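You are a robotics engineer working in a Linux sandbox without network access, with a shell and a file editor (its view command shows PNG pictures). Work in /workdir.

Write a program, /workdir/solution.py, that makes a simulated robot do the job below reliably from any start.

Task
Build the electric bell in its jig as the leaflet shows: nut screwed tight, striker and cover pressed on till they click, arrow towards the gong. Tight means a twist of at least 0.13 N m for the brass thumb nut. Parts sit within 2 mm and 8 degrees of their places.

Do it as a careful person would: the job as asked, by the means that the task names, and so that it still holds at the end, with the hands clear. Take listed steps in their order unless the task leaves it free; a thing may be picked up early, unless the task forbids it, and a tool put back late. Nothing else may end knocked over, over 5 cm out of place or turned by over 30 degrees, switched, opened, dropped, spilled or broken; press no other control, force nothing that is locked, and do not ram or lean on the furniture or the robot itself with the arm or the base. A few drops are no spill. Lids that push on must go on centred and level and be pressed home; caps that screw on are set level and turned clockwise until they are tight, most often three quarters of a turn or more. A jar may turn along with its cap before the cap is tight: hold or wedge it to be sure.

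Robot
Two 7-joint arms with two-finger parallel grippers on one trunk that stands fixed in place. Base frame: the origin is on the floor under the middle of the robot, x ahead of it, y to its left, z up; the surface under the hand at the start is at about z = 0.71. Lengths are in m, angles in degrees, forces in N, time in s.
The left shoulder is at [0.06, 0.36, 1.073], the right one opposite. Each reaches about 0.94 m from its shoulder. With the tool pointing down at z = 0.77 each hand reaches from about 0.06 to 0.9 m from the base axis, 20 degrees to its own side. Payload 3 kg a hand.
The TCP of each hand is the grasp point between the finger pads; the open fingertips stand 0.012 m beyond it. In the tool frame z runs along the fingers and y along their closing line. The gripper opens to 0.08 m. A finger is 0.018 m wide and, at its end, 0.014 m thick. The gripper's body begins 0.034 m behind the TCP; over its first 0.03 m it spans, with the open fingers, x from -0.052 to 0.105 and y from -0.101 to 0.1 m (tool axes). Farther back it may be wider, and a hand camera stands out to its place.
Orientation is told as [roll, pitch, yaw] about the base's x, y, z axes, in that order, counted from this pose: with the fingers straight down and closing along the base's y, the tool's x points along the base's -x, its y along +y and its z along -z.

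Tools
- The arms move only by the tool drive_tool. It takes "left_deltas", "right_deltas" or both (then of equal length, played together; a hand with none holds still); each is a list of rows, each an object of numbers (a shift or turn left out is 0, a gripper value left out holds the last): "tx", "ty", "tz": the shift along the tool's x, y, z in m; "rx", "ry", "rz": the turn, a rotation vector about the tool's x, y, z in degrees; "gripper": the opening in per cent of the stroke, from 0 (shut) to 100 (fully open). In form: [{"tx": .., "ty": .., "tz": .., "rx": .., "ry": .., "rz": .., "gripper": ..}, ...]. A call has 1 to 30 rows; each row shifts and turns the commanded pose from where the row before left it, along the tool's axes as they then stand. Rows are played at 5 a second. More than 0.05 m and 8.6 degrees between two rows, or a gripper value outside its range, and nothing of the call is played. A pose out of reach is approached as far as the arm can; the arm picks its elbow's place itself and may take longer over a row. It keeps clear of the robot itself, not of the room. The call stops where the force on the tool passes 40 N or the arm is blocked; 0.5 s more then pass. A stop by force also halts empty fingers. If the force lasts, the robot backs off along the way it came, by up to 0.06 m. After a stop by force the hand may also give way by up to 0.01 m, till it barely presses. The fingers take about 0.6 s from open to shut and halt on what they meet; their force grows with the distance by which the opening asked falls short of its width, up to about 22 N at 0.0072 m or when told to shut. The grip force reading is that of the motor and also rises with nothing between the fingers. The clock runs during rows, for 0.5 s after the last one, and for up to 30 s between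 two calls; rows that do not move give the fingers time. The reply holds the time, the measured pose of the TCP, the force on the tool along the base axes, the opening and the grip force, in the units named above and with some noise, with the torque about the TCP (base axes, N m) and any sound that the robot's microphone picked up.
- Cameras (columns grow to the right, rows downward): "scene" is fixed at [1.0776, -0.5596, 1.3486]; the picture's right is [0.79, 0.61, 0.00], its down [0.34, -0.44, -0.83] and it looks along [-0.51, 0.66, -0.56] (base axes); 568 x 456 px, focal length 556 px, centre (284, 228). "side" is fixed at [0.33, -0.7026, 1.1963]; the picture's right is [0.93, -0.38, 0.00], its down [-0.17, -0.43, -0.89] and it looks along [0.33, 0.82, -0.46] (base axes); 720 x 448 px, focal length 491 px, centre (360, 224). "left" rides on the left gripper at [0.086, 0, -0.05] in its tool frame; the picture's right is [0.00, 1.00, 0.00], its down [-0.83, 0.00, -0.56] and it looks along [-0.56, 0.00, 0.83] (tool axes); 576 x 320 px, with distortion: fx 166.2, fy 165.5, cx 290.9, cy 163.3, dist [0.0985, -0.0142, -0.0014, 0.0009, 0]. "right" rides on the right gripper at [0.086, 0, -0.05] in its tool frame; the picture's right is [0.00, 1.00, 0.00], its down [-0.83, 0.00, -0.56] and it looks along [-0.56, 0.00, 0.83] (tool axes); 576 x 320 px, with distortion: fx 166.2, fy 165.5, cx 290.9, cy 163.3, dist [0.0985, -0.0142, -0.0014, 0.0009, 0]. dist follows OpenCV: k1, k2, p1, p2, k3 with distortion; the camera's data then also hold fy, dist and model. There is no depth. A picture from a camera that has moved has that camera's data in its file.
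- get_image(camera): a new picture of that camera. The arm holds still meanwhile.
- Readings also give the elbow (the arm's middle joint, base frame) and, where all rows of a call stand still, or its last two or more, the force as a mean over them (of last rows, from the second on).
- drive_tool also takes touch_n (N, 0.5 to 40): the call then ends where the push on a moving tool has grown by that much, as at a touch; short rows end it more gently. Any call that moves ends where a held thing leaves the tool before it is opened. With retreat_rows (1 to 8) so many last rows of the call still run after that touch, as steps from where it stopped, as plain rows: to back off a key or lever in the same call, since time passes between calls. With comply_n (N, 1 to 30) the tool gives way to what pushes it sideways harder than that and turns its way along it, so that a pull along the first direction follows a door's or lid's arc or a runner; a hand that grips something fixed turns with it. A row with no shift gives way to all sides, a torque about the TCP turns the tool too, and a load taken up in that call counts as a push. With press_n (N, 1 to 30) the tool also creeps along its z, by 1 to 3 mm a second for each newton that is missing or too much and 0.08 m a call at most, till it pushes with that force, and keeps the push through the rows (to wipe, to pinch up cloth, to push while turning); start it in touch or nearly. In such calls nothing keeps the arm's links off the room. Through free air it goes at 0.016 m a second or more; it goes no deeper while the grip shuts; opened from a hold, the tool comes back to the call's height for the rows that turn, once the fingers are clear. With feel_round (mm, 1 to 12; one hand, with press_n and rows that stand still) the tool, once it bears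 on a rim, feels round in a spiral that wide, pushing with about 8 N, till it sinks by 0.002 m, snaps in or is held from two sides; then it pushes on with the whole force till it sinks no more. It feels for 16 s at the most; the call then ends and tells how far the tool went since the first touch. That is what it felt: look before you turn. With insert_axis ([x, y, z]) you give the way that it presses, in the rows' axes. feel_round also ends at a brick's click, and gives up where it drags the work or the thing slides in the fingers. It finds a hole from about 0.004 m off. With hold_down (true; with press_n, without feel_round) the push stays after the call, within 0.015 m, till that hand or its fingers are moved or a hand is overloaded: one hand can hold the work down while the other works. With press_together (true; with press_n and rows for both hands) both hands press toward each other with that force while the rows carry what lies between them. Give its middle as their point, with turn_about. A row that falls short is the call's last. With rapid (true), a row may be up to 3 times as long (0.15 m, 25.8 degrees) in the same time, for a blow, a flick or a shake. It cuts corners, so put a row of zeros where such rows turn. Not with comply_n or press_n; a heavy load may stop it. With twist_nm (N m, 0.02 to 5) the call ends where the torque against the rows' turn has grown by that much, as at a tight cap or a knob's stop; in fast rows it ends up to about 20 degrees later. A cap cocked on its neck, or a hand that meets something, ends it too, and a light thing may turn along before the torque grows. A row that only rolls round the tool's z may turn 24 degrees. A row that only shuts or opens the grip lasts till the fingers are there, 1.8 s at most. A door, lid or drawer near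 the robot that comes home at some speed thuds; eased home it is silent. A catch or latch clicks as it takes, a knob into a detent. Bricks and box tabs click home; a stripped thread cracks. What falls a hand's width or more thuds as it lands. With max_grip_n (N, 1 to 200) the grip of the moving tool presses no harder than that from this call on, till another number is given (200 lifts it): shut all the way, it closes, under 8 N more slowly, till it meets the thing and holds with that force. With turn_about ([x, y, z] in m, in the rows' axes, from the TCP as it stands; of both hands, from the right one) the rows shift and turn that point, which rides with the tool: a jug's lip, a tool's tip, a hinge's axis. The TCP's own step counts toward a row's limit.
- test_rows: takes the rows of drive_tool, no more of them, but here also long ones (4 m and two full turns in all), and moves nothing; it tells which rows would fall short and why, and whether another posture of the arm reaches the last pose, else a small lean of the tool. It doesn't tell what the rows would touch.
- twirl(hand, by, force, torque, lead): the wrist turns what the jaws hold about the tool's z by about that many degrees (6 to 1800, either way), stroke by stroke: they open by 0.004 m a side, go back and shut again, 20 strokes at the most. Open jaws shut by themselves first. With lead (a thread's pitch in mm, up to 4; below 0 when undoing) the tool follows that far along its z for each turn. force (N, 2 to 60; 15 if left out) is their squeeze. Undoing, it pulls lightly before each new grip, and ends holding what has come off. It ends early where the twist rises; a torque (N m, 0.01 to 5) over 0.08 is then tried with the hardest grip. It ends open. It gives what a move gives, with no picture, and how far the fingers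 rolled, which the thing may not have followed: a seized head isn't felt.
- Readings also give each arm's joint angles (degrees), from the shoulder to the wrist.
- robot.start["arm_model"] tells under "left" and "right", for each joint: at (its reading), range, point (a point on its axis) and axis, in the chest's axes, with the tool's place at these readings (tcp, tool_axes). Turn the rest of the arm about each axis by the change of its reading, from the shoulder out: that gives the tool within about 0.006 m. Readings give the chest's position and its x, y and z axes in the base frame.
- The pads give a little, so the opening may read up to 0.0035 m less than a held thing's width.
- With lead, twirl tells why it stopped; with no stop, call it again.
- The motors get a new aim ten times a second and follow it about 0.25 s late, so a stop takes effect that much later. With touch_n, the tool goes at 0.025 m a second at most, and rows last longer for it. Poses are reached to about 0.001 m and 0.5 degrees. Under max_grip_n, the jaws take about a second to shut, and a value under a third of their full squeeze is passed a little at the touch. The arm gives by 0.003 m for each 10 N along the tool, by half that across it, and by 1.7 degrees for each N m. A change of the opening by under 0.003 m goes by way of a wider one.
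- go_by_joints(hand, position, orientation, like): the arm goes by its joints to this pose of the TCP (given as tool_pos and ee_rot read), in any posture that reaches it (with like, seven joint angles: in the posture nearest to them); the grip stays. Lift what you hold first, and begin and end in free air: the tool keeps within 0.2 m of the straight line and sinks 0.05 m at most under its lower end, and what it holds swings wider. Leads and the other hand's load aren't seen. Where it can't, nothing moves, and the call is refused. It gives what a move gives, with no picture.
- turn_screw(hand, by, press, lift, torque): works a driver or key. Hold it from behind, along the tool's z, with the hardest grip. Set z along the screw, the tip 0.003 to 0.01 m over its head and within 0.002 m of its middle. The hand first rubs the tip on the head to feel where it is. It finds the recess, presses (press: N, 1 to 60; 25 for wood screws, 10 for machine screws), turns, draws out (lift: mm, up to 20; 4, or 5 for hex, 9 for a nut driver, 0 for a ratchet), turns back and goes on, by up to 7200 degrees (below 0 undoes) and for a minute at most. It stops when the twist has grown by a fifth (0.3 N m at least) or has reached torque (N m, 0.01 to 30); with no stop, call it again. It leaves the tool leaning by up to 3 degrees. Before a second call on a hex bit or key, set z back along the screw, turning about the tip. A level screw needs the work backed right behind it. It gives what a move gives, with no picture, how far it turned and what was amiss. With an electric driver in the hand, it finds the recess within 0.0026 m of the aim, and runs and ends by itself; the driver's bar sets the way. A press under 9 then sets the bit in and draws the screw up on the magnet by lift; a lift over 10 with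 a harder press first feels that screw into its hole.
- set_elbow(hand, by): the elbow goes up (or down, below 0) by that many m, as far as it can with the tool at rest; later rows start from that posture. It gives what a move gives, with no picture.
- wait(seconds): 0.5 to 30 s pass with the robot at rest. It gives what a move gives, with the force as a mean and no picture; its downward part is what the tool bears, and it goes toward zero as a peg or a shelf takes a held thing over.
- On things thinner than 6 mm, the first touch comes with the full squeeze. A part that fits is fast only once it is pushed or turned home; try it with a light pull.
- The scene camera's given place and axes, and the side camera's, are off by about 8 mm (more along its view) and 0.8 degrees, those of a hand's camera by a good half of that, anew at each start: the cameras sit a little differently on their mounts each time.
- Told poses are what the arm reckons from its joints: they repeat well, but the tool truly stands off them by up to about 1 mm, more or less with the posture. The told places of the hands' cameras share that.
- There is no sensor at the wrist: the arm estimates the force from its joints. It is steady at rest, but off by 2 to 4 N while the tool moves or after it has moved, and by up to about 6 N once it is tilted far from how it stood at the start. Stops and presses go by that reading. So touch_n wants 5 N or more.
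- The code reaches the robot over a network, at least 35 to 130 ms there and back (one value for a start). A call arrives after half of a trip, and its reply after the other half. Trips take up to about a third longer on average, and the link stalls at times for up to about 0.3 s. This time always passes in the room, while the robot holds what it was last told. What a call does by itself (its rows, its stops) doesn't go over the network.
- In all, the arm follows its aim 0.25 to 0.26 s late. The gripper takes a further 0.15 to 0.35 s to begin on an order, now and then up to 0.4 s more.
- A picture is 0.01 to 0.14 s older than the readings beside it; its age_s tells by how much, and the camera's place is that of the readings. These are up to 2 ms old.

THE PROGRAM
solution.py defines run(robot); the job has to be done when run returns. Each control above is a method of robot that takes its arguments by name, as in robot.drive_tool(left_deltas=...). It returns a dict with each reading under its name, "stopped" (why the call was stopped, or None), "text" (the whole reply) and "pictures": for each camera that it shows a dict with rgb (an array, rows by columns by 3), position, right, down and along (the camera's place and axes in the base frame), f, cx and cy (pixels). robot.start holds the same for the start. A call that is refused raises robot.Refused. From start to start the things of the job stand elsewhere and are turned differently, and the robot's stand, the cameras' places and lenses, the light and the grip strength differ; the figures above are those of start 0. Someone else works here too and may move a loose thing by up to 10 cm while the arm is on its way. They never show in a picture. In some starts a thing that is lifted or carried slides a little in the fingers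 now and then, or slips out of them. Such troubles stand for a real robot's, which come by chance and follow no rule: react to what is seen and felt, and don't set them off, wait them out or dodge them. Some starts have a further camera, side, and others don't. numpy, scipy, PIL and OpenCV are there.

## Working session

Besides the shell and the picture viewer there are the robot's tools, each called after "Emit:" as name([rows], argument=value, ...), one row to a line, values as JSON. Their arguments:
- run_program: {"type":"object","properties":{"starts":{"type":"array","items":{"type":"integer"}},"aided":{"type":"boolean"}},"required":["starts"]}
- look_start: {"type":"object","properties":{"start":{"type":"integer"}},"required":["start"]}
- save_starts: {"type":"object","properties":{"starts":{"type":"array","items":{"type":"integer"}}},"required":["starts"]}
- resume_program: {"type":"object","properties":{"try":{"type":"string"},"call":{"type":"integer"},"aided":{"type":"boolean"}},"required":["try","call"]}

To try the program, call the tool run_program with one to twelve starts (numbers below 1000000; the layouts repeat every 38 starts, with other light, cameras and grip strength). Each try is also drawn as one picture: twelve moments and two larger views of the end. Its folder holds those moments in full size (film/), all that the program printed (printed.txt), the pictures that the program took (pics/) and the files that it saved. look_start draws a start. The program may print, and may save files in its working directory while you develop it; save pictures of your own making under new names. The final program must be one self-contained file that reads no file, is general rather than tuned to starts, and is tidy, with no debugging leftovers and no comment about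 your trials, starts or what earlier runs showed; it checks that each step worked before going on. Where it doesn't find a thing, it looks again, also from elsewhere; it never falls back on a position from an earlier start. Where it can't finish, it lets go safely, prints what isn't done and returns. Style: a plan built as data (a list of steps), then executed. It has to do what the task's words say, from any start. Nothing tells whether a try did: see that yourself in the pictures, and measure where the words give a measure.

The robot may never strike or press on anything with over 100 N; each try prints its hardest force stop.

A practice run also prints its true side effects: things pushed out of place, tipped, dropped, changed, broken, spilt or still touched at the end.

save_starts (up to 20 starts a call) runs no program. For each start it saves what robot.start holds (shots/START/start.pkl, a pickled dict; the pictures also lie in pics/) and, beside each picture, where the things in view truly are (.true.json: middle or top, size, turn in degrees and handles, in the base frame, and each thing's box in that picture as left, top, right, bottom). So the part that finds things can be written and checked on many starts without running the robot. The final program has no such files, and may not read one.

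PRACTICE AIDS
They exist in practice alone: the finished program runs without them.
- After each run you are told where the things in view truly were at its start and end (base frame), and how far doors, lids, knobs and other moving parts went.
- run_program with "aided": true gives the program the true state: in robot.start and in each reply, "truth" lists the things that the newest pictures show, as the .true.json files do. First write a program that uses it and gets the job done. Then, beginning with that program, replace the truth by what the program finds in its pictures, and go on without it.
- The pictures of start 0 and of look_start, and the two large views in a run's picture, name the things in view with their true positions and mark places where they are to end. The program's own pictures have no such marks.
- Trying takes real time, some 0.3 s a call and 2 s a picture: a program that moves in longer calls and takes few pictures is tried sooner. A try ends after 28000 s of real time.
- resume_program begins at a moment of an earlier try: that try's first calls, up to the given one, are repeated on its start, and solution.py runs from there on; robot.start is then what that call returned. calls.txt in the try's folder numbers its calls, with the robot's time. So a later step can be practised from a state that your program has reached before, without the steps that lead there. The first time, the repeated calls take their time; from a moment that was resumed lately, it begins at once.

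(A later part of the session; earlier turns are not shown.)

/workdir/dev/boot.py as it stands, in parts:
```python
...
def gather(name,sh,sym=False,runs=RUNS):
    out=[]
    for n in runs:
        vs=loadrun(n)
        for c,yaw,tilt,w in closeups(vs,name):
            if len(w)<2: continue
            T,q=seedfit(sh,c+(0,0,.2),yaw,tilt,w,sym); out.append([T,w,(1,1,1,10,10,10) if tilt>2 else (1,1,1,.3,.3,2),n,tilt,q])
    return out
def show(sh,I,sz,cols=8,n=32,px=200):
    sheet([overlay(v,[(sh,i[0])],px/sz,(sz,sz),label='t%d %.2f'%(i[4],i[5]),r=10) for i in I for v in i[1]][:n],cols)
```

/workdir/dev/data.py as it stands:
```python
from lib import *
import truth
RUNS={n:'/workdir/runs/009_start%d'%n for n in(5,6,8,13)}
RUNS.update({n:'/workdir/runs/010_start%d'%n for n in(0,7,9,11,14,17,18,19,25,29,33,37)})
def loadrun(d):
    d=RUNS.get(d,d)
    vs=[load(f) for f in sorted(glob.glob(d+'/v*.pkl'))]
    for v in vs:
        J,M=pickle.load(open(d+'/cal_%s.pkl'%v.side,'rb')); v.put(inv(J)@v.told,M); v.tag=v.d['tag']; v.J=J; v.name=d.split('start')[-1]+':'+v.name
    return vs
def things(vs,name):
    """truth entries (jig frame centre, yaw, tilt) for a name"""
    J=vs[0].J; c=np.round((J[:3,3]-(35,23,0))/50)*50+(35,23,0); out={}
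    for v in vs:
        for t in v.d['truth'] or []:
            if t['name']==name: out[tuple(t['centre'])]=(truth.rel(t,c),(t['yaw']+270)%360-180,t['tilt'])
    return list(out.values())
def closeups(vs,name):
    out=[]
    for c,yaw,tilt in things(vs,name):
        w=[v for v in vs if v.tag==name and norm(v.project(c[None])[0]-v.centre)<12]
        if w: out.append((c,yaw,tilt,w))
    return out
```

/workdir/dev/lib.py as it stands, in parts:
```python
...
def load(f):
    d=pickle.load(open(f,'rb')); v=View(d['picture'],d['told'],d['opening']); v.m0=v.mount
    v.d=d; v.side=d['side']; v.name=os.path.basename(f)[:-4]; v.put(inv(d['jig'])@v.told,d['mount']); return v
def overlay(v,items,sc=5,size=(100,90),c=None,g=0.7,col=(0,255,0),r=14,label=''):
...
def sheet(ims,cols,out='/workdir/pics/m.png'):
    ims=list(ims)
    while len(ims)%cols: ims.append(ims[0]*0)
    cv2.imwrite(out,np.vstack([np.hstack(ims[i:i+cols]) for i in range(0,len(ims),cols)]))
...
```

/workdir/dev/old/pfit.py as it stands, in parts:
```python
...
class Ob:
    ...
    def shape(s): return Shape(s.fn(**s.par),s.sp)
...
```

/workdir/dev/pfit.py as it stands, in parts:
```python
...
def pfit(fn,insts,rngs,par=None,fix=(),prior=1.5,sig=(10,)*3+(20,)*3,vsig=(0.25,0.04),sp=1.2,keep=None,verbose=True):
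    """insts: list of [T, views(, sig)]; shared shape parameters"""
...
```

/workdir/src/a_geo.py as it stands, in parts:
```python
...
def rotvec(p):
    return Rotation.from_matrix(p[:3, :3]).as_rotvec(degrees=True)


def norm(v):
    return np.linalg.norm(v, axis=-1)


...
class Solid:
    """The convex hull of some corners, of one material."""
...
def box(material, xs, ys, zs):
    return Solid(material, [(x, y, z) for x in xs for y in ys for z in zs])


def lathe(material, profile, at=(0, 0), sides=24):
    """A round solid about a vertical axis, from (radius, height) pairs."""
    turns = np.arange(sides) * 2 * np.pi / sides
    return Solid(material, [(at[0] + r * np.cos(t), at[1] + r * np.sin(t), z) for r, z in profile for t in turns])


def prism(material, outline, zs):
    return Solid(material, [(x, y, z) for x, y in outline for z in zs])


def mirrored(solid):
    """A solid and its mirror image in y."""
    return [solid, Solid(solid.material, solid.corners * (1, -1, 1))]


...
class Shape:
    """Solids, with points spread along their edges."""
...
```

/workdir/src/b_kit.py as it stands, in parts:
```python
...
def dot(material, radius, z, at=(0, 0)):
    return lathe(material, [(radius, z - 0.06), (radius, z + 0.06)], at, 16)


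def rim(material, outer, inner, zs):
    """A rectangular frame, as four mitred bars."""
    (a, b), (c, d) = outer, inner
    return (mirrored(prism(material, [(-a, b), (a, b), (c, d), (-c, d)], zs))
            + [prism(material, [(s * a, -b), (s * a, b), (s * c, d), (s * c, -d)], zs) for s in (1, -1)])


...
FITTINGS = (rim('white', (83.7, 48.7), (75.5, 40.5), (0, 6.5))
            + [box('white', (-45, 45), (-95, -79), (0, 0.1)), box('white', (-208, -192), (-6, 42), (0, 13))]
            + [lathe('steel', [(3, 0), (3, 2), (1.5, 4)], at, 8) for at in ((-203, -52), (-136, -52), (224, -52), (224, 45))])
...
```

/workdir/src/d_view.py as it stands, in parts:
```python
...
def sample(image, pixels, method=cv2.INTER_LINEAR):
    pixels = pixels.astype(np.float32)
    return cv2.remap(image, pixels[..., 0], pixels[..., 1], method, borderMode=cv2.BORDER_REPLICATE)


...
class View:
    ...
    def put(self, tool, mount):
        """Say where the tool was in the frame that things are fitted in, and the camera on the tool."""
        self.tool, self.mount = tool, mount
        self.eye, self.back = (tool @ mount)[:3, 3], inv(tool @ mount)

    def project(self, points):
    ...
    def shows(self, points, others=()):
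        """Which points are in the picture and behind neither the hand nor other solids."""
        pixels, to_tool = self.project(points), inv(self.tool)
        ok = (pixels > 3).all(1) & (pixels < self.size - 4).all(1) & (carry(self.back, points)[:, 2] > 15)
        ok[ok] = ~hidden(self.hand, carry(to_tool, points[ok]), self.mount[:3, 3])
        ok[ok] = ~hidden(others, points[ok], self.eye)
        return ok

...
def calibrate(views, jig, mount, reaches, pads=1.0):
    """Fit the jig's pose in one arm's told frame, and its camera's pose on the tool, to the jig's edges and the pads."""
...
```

View /workdir/pics/m.png

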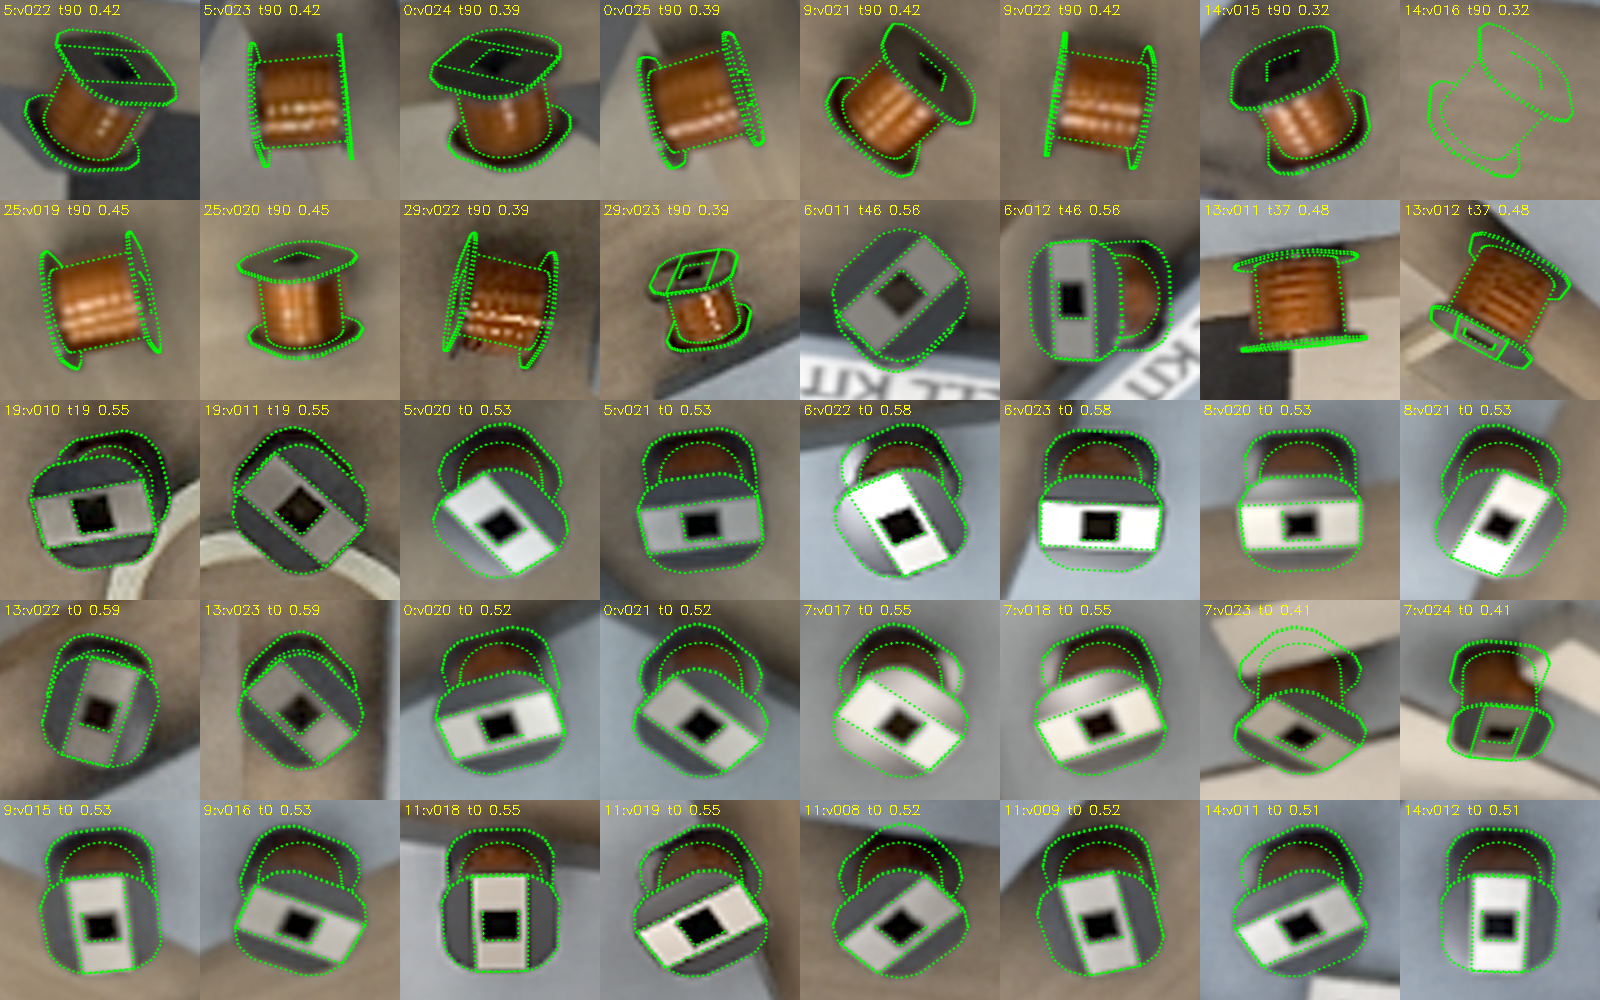

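```bash
cd /workdir/dev && cat > f_rest.py <<'E'
from boot import *
def yoke(a=5.85,b=22.9,h=8,y=15,px=3.5,py=3.5,h1=27.3,h2=28.9,c=.7):
    return [box('steel',(-a,a),(-b,b),(0,h))]+mirrored(Solid('iron',[(i*(px-d),y+j*(py-d),z) for i in(1,-1) for j in(1,-1) for d,z in((0,h),(0,h1),(c,h2))]))
def spacer(r=9,h=18,ri=4.3): return [lathe('white',[(r,0),(r,h)]),dot('hole',ri,0),dot('hole',ri,h)]
def nut(r=10,h=14,c=1.5,ch=1.5,ri=3): return [lathe('brass',[(r,0),(r,h-ch),(r-c,h)]),dot('hole',ri,0)]
def gong(r=29,h0=5,r1=27,h1=9.5,r2=23,h2=12.5,h3=14.8,h4=16.5,H=17,ri=3.7): return [lathe('chrome',[(r,0),(r,h0),(r1,h1),(r2,h2),(17,h3),(10,h4),(5,H)],sides=36),dot('hole',ri,H)]
def striker(a=6,b=16,h=11.6,hy=9,hr=2.3,lw=7.1,lz=2.4,x0=15.3,x1=39.3,pw=21,z0=1.9,z1=3.6,wz=3.6,bx=71,bz=-7.3,br=3.3):
    return [box('brass',(-a,a),(-b,b),(0,h)),box('steel',(a,x0),(-lw,lw),(lz-.2,lz+.2)),box('steel',(x0,x1),(-pw,pw),(z0,z1)),box('steel',(x1,bx),(-.6,.6),(wz-.6,wz+.6)),
      lathe('brass',[(br*np.cos(t),br*np.sin(t)+bz) for t in np.radians([-72,-36,0,36,72])],(bx,0),12)]+mirrored(dot('hole',hr,h,(0,hy)))
def cover(a=28.9,b=34.4,h=47,l0=-21,l1=5,lw=6.8,t0=11.9,t1=24.4,tw=8.3,sw=3.6,sh=36.4):
    return [box('red',(-a,a),(-b,b),(0,h)),box('print',(l0,l1),(-lw,lw),(h,h+.06)),prism('print',[(t0,tw),(t0,-tw),(t1,0)],(h,h+.06)),box('slot',(a,a+.06),(-sw,sw),(0,sh))]
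F={'yoke':('iron yoke',yoke,0,60,()),'spacer':('white gong spacer',spacer,1,40,()),'nut':('brass thumb nut',nut,1,40,()),'gong':('chrome gong',gong,1,85,('H',)),'striker':('bell striker',striker,0,100,()),'cover':('red bell cover',cover,0,130,())}
if __name__=='__main__':
  for k in sys.argv[1:]:
    name,fn,sym,sz,fix=F[k]
    sh=Shape(fn()); I=gather(name,sh,sym)
    print([(i[3],i[4],round(float(i[5]),2)) for i in I])
    m=np.median([i[5] for i in I])
    p=pfit(fn,[i for i in I if i[5]>.75*m],(2,1.5,1.5,1.5),fix=fix,prior=.7)
    sh=Shape(fn(**p)); show(sh,sorted(I,key=lambda i:-i[4]),sz,n=16); os.rename('../pics/m.png','../pics/%s.png'%k)
E
python3 f_rest.py yoke spacer nut gong striker cover && python3 -c "
import cv2,numpy as np
cv2.imwrite('../pics/m.png',np.vstack([cv2.imread('../pics/%s.png'%k) for k in ('yoke','spacer','nut')]))
cv2.imwrite('../pics/m2.png',np.vstack([cv2.imread('../pics/%s.png'%k) for k in ('gong','striker','cover')]))"
```

```text
[(5, 0, 0.61), (8, 0, 0.55), (13, 0, 0.65), (0, 0, 0.68), (7, 97, 0.59), (9, 0, 0.67), (11, 21, 0.61), (14, 0, 0.66), (17, 97, 0.41), (18, 0, 0.65), (19, 32, 0.58), (25, 0, 0.66), (29, 0, 0.64), (33, 0, 0.71), (37, 0, 0.72)]
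yoke res 0.22 found 0.68 a=5.75(0.02) b=22.81(0.05) h=7.65(0.09) y=15.03(0.03) px=3.49(0.02) py=3.50(0.03) h1=27.01(0.16) h2=29.04(0.11) c=1.21(0.04)
[(5, 0, 0.68), (6, 0, 0.68), (8, 0, 0.75), (13, 0, 0.72), (0, 0, 0.67), (7, 90, 0.75), (9, 0, 0.69), (11, 180, 0.73), (14, 0, 0.63), (17, 0, 0.68), (18, 0, 0.68), (19, 0, 0.76), (25, 0, 0.72), (29, 0, 0.63), (33, 0, 0.75), (37, 0, 0.65)]
spacer res 0.16 found 0.71 r=8.91(0.02) h=18.02(0.11) ri=4.19(0.06)
[(5, 90, 0.42), (6, 0, 0.73), (8, 0, 0.55), (13, 0, 0.35), (0, 180, 0.67), (7, 0, 0.71), (9, 0, 0.42), (11, 0, 0.31), (14, 0, 0.32), (17, 0, 0.4), (18, 0, 0.52), (19, 0, 0.68), (25, 0, 0.71), (29, 0, 0.55), (33, 0, 0.72), (37, 0, 0.41)]
nut res 0.21 found 0.67 r=10.00(0.04) h=13.11(0.41) c=1.78(0.58) ch=2.17(0.42) ri=3.18(0.24)
[(5, 9, 0.5), (6, 24, 0.57), (8, 0, 0.35), (13, 0, 0.45), (0, 0, 0.45), (7, 22, 0.46), (9, 0, 0.23), (11, 0, 0.42), (14, 0, 0.29), (17, 0, 0.22), (18, 0, 0.43), (19, 0, 0.31), (25, 0, 0.21), (29, 0, 0.41), (33, 16, 0.53), (37, 0, 0.24)]
gong res 0.39 found 0.46 r=28.73(0.07) h0=5.67(0.31) r1=26.87(0.22) h1=9.57(0.31) r2=22.84(0.61) h2=12.16(0.40) h3=14.80(0.70) h4=16.50(0.70) ri=4.10(0.09)
[(6, 8, 0.69), (0, 8, 0.5), (7, 0, 0.66), (9, 8, 0.54), (11, 17, 0.52), (14, 4, 0.68), (17, 23, 0.5), (18, 42, 0.49), (19, 8, 0.69), (25, 8, 0.56), (29, 0, 0.62), (37, 19, 0.64)]
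striker res 0.26 found 0.63 a=5.85(0.03) b=15.87(0.05) h=11.56(0.10) hy=8.98(0.10) hr=2.36(0.07) lw=7.05(0.07) lz=2.13(0.13) x0=15.37(0.05) x1=39.22(0.06) pw=20.94(0.05) z0=2.84(0.13) z1=3.20(0.11) wz=3.17(0.15) bx=70.86(0.12) bz=-7.64(0.22) br=3.16(0.07)
[(5, 16, 0.75), (6, 0, 0.75), (8, 13, 0.74), (13, 21, 0.81), (0, 17, 0.78), (7, 0, 0.73), (9, 16, 0.09), (11, 16, 0.71), (14, 0, 0.79), (17, 0, 0.73), (18, 23, 0.7), (19, 14, 0.7), (25, 0, 0.71), (29, 12, 0.71), (33, 21, 0.73), (37, 24, 0.75)]
cover res 0.22 found 0.73 a=28.92(0.03) b=34.48(0.03) h=46.84(0.07) l0=-21.08(0.06) l1=5.22(0.06) lw=6.70(0.03) t0=11.85(0.06) t1=24.55(0.13) tw=8.49(0.10) sw=3.56(0.05) sh=36.76(0.17)
```

View /workdir/pics/m.png

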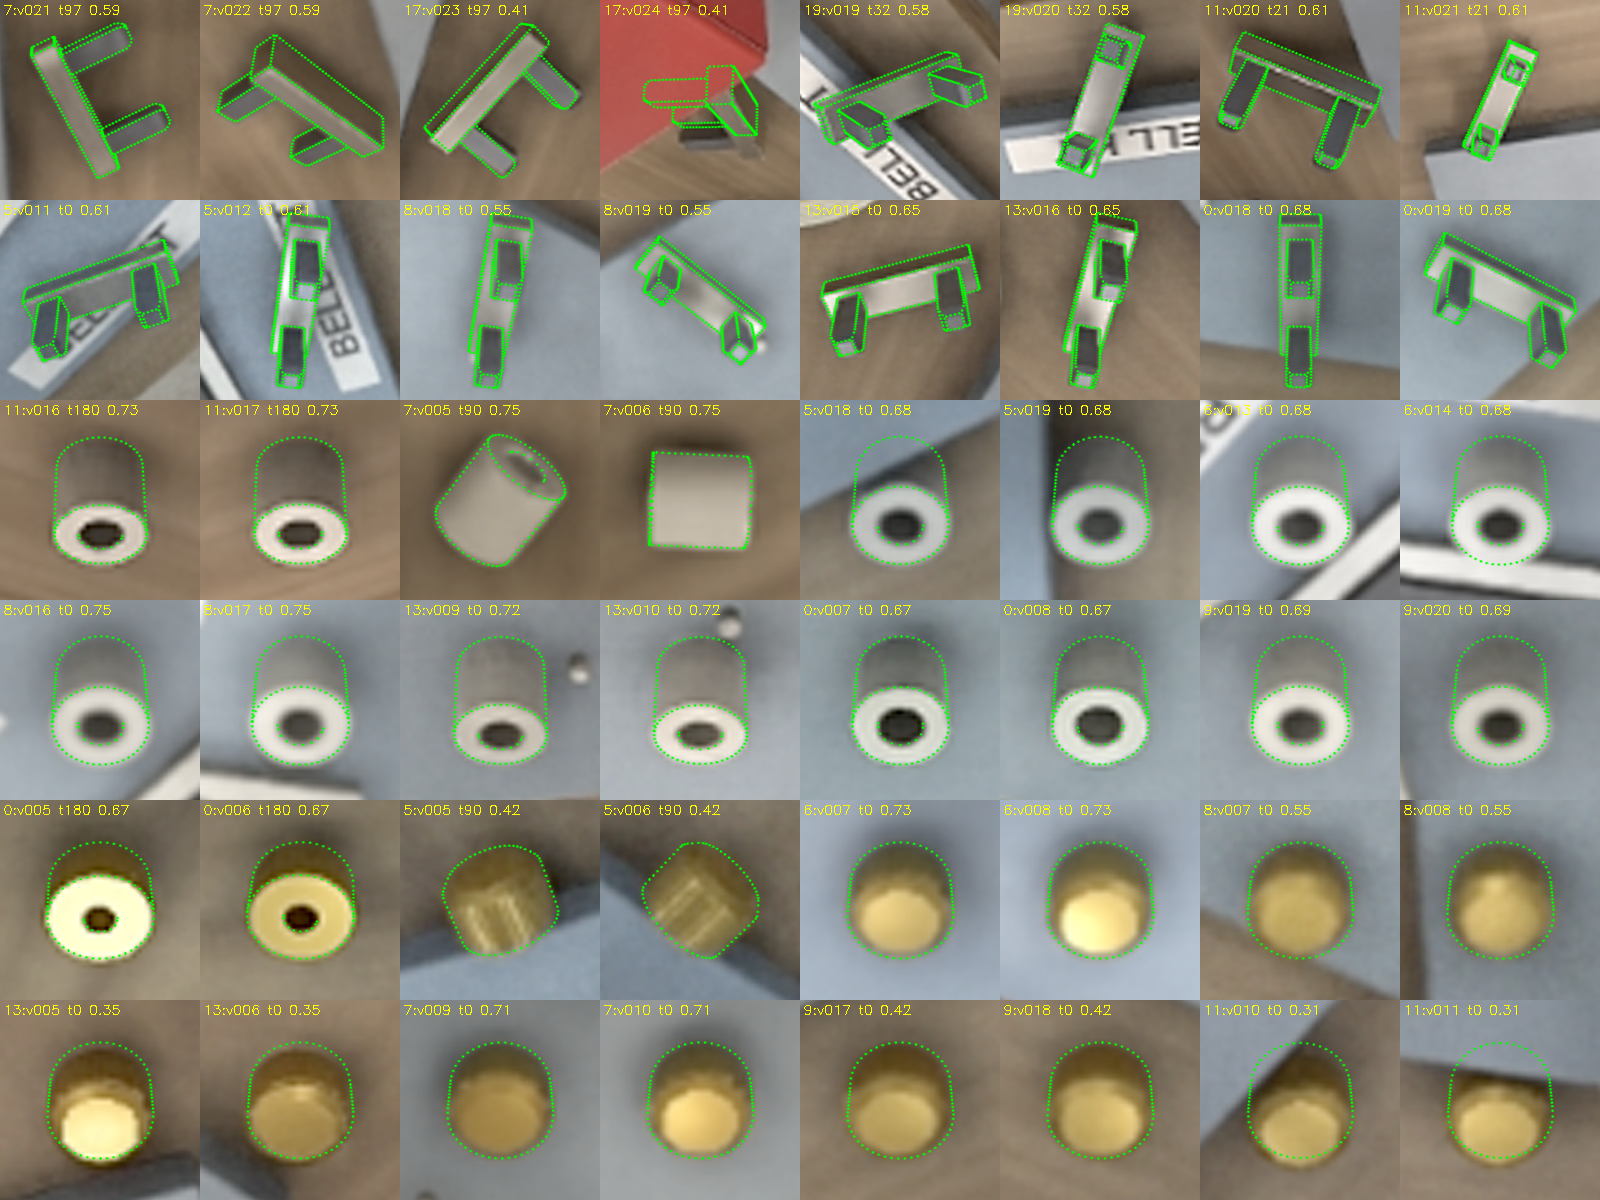

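View /workdir/pics/m2.png

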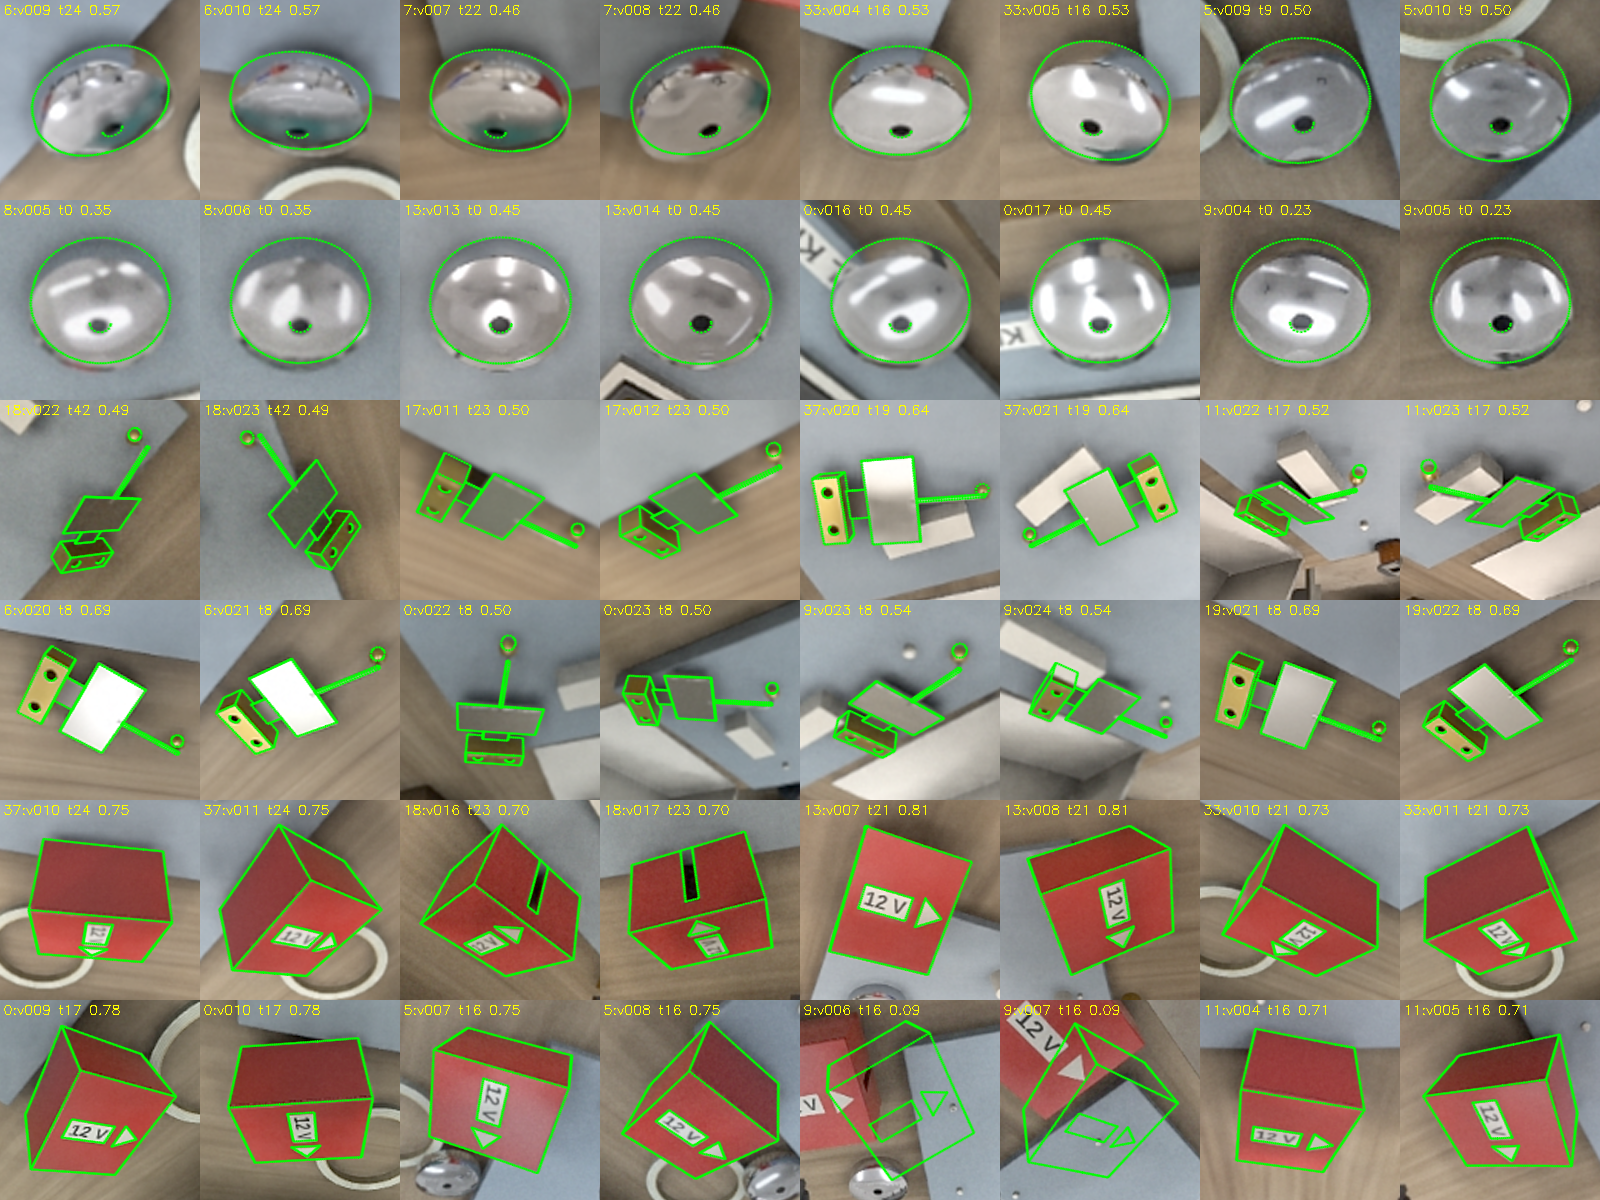

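```bash
cd /workdir && python3 - <<'E'
s=open('src/b_kit.py').read()
s=s.replace("return lathe(material, [(radius, z - 0.06), (radius, z + 0.06)], at, 16)","return lathe(material, [(radius, z), (radius, z + (0.06 if z else -0.06))], at, 16)")
open('src/b_kit.py','w').write(s)
s=open('dev/f_rest.py').read()
s=s.replace("def gong(r=29,h0=5,r1=27,h1=9.5,r2=23,h2=12.5,h3=14.8,h4=16.5,H=17,ri=3.7)","def gong(r=29,h0=9,r1=28,h1=12,r2=25,h2=14.2,h3=15.9,h4=16.7,H=17,ri=3.7)").replace("show(sh,sorted(I,key=lambda i:-i[4]),sz,n=16)","show(sh,sorted(I,key=lambda i:-i[4]),sz,n=24,cols=6,px=280)")
open('dev/f_rest.py','w').write(s)
E
cd dev && python3 f_rest.py gong
```

```text
[(5, 9, 0.55), (6, 24, 0.49), (8, 0, 0.47), (13, 0, 0.54), (0, 0, 0.59), (7, 22, 0.48), (9, 0, 0.4), (11, 0, 0.49), (14, 0, 0.33), (17, 0, 0.37), (18, 0, 0.48), (19, 0, 0.46), (25, 0, 0.42), (29, 0, 0.47), (33, 16, 0.54), (37, 0, 0.43)]
gong res 0.29 found 0.52 r=28.90(0.05) h0=5.73(0.47) r1=27.62(0.08) h1=12.80(0.14) r2=25.04(0.61) h2=14.24(0.36) h3=15.90(0.70) h4=16.70(0.70) ri=4.03(0.04)
```

View /workdir/pics/gong.png

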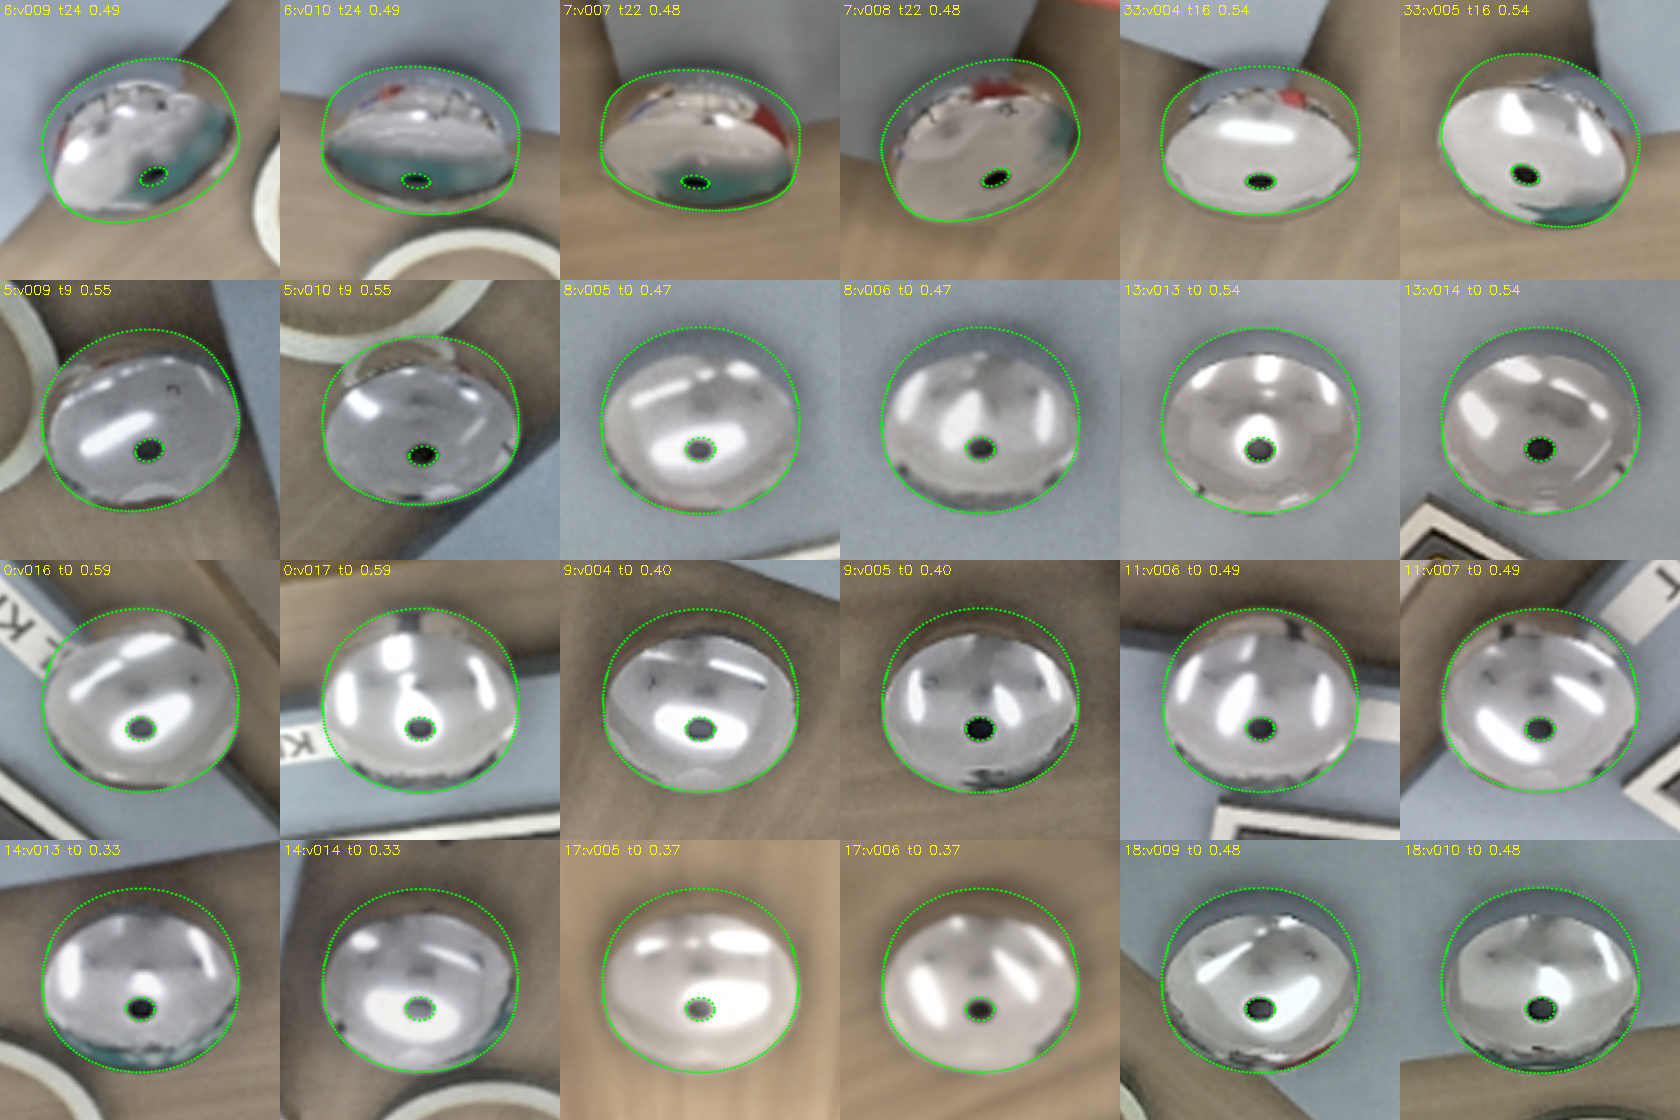

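```bash
cd /workdir && python3 - <<'E'
s=open('dev/f_rest.py').read()
a=s.index('def gong'); b=s.index('def striker')
s=s[:a]+"def gong(r=29,h0=6,r1=27.6,h1=12.5,r2=26.6,h3=15.9,h4=16.7,H=17,ri=4): return [lathe('mirror',[(r,0),(r,h0),(r1,h1)],sides=36),lathe('chrome',[(r2,h1),(r2-2,h1+1.7),(17,h3),(10,h4),(5,H)],sides=36),dot('hole',ri,H)]\n"+s[b:]
s=s.replace("85,('H',)","85,('H','h3','h4')")
open('dev/f_rest.py','w').write(s)
E
cd dev && python3 f_rest.py gong spacer nut | grep -v '^\['; cat > t13.py <<'E'
from data import *
vs=loadrun(6); ims=[]
W=[v for v in vs if v.tag=='survey']
acc=[]
for n in (6,8,13,0,18,19):
    for v in loadrun(n):
        if v.tag!='survey': continue
        X,Y=np.meshgrid(np.arange(-260,260,.5),np.arange(110,-110,-.5)); P=np.stack([X,Y,X*0+1.5],-1)
        im=sample(v.rgb,v.project(P),cv2.INTER_CUBIC).astype(np.float32)
        d=norm(P[::8,::8]-v.eye); ok=(v.shows(P[::8,::8].reshape(-1,3)).reshape(d.shape)&(d<300))
        ok=cv2.resize(ok.astype(np.uint8),X.shape[::-1],interpolation=0)>0
        im=im/np.median(im[ok],0)*150; im[~ok]=np.nan; acc.append(im[:,:,1])
m=np.nan_to_num(np.nanmedian(acc,0)).clip(0,255).astype(np.uint8); m=cv2.cvtColor(cv2.resize(m,None,fx=1.5,fy=1.5),cv2.COLOR_GRAY2BGR)
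S=Shape(FITTINGS,2)
for p in S.points[S.points[:,2]<1.6]: cv2.circle(m,(int((p[0]+260)*3),int((110-p[1])*3)),1,(0,255,0),-1)
cv2.imwrite('../pics/m.png',m)
E
python3 t13.py 2>/dev/null
```

```text
gong res 0.29 found 0.58 r=28.90(0.05) h0=3.25(0.47) r1=27.38(0.03) h1=12.76(0.06) r2=27.35(0.03) ri=4.03(0.04)
spacer res 0.16 found 0.72 r=8.91(0.02) h=18.01(0.11) ri=4.21(0.04)
nut res 0.21 found 0.68 r=10.00(0.04) h=13.11(0.41) c=1.78(0.58) ch=2.16(0.42) ri=3.14(0.16)
```

View /workdir/pics/m.png

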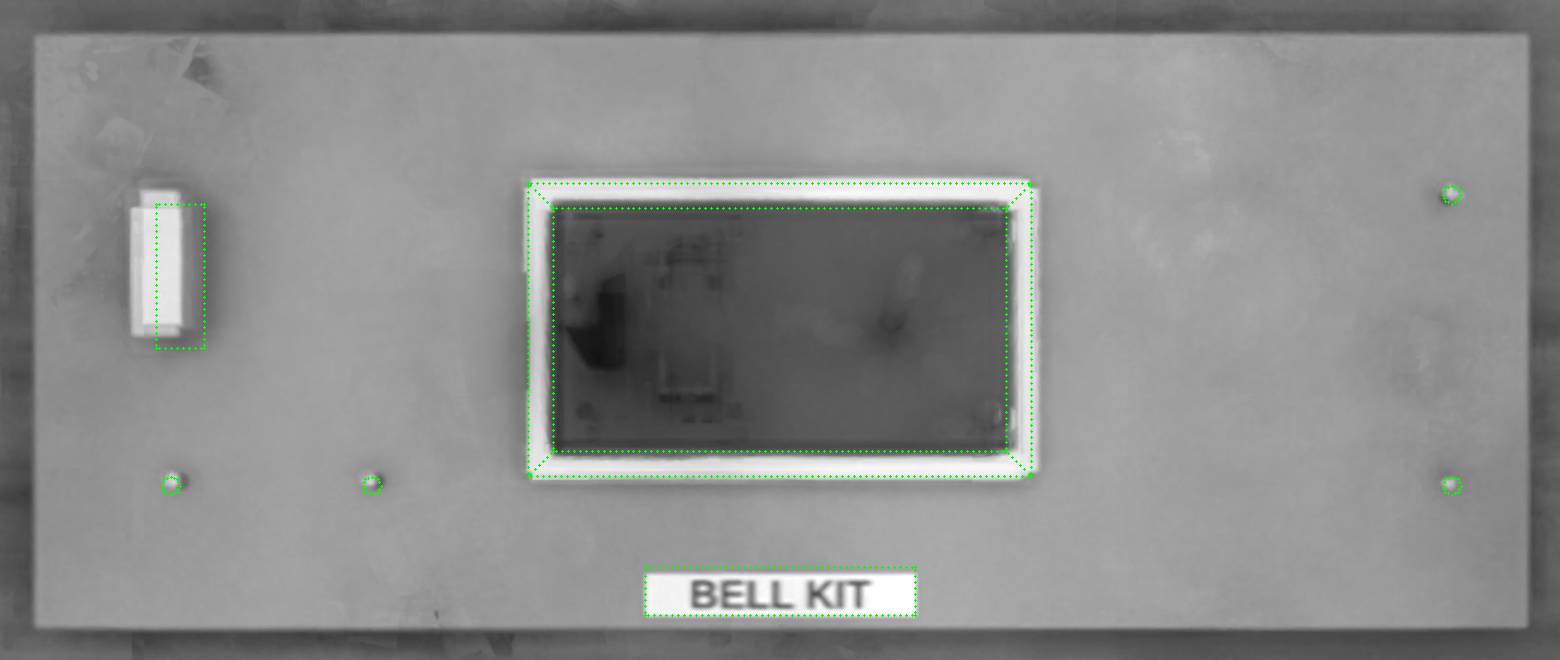

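```bash
cd /workdir/dev && cat > f_base.py <<'E'
from boot import *
def block(x0=-209,x1=-195,y0=0,y1=41,h=13): return [box('white',(x0,x1),(y0,y1),(0,h))]
def base(h=8,px0=-62.3,px1=-50.3,py=15.7,ph=38,nx=-56.3,ny=9,nr=1.9,nh=44.5,sx=36,sr=3.7,sh=26,tr=2.5,th=38,tx=66,ty=31,tR=3.6,tH=11.2,kx=-29.3,ki=6.3,ko=8.5,kyi=23.3,kyo=25.5,ky0=10,kh=12):
    S=[box('k',(px0,px1),(-py,py),(h,ph)),lathe('s',[(sr,h),(sr,sh)],(sx,0),12),lathe('s',[(tr,sh),(tr,th)],(sx,0),12)]
    for s in(1,-1):
        S+=[lathe('print',[(nr,ph),(nr,nh)],(nx,s*ny),12),lathe('print',[(tR,h),(tR,tH)],(tx,s*ty),12),box('k',(kx-ko+.03,kx+ko-.03),(s*kyi,s*kyo),(h,kh-.03))]
        S+=[box('k',(kx+q*ki,kx+q*ko),(s*ky0,s*(kyo-.03)),(h,kh)) for q in(1,-1)]
    return S
def pad(a=9.4,b=9.4,yi=40.4,yo=49.1,z0=-5.8,z1=8.5): return mirrored(box('pad',(-b,a),(yi,yo),(z0,z1)))
def frame(a=83.8,b=48.8,c=76.9,d=41.55,h=6.5,A=250,B=100): return rim('print',(a,b),(c,d),(h,h+.1))+[box('board',(-A,A),(-B,B),(-.1,0))]
def keep(sh,ids,outl): return outl&((np.abs(sh.points[ids,1])>42)|(sh.points[ids,2]<-2))
IB=[];IK=[];IF=[];W=[]
for n in RUNS:
    vs=loadrun(n)
    for side in('left','right'):
        w=[v for v in vs if v.side==side]
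        near=[v for v in w if norm(v.eye)<260]
        J,M,q=calibrate(w,w[0].J,w[0].mount,(2,1.5,1.5,1.5),0)
        dm=M[:3,3]-w[0].d['mount'][:3,3]
        IB.append([np.eye(4),near,(1,1,.01,.01,.01,1),n,side]); IF.append([np.eye(4),near,(.01,)*6])
        if side=='left': IK.append([np.eye(4),[v for v in w if norm(v.eye-(-200,20,0))<260],(.01,)*6])
        import copy
        v=copy.copy(w[1]); v.put(np.eye(4),M); W.append(v)
        if n in(0,5,6,7): print(n,side,J[:3,3],w[0].J[:3,3],M[:3,3]-pickle.load(open(RUNS[n]+'/cal_%s.pkl'%side,'rb'))[1][:3,3])
    if n==18: break
pfit(block,IK,(3,2,1.5,1.5),prior=3)
pfit(frame,IF,(2,1.5,1.5),sp=3)
pfit(pad,[[np.eye(4),W,(1e-3,)*6]],(2,1.5,1.5),keep=keep,vsig=(1e-3,1e-4),fix=('yi',))
p=pfit(base,IB,(2,1.5,1.5,1.5),fix=('h',),prior=.7)
print(np.array([np.r_[i[0][:2,3],rotvec(i[0])[2]] for i in IB]).T)
S=Shape(base(**p))
sheet([overlay(v,[(S,i[0])],3.5,(150,110),(-15,0,15),r=8,g=.5) for i in IB[:6] for v in i[1][:1]],3)
E
time python3 f_base.py
```

```text
5 left [485.33 -27.4  723.56] [485.38 -27.54 724.67] [-0.13 -0.17  1.32]
5 right [485.26 -26.91 725.2 ] [485.17 -26.92 724.62] [ 0.04 -0.06 -0.41]
6 left [534.87 -77.25 724.69] [535.04 -77.45 724.37] [-0.1   0.12 -0.42]
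6 right [535.47 -77.2  724.91] [535.26 -77.26 724.78] [-0.12  0.1  -0.11]
0 left [534.95 -27.41 724.32] [534.97 -27.28 724.4 ] [ 0.05 -0.13  0.25]
0 right [535.02 -26.94 723.44] [535.03 -27.03 724.16] [-0.13  0.07  0.88]
7 left [584.16 -27.94 723.83] [584.31 -28.02 724.22] [0.22 0.12 0.58]
7 right [584.76 -26.6  724.46] [584.6  -26.67 724.48] [-0.23  0.1   0.1 ]
block res 0.41 found 0.38 x0=-208.95(0.05) x1=-193.04(0.04) y0=-1.32(0.05) y1=41.88(0.06) h=12.27(0.04)
frame res 0.22 found 0.68 a=83.82(0.01) b=48.73(0.01) c=76.66(0.01) d=41.59(0.01) h=6.66(0.01) A=250.15(0.03) B=99.79(0.01)
pad res 0.44 found 0.53 a=9.72(0.09) b=9.23(0.08) yo=48.96(0.05) z0=-5.66(0.05) z1=8.52(0.08)
base res 0.47 found 0.41 px0=-61.96(0.17) px1=-50.66(0.17) py=15.68(0.01) ph=37.95(0.02) nx=-56.22(0.17) ny=9.12(0.02) nr=1.52(0.02) nh=44.25(0.03) sx=36.11(0.17) sr=3.72(0.01) sh=25.87(0.04) tr=2.44(0.02) th=37.44(0.04) tx=66.26(0.17) ty=31.18(0.02) tR=3.52(0.01) tH=10.96(0.03) kx=-29.33(0.17) ki=7.07(0.01) ko=8.38(0.01) kyi=24.13(0.02) kyo=25.55(0.02) ky0=9.99(0.02) kh=11.97(0.02)
[[-0.05  0.17 -0.04  0.27  0.13  0.03 -0.27  0.2   0.19  0.08  0.12 -0.01  0.14  0.12 -0.1  -0.   -0.14 -0.17 -0.06  0.16  0.06 -0.03]
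 [-0.01  0.05  0.    0.35  0.09 -0.15  0.03  0.05  0.24 -0.03  0.05 -0.11  0.12 -0.07  0.1   0.16  0.2   0.03  0.22 -0.19  0.02 -0.18]
 [ 0.05  0.    0.05 -0.03  0.01  0.05  0.02  0.15  0.01 -0.02 -0.02  0.01 -0.01 -0.01  0.1  -0.06 -0.07  0.    0.05  0.03 -0.02  0.01]]
real	0m14.041s
user	0m13.066s
sys	0m1.359s
```

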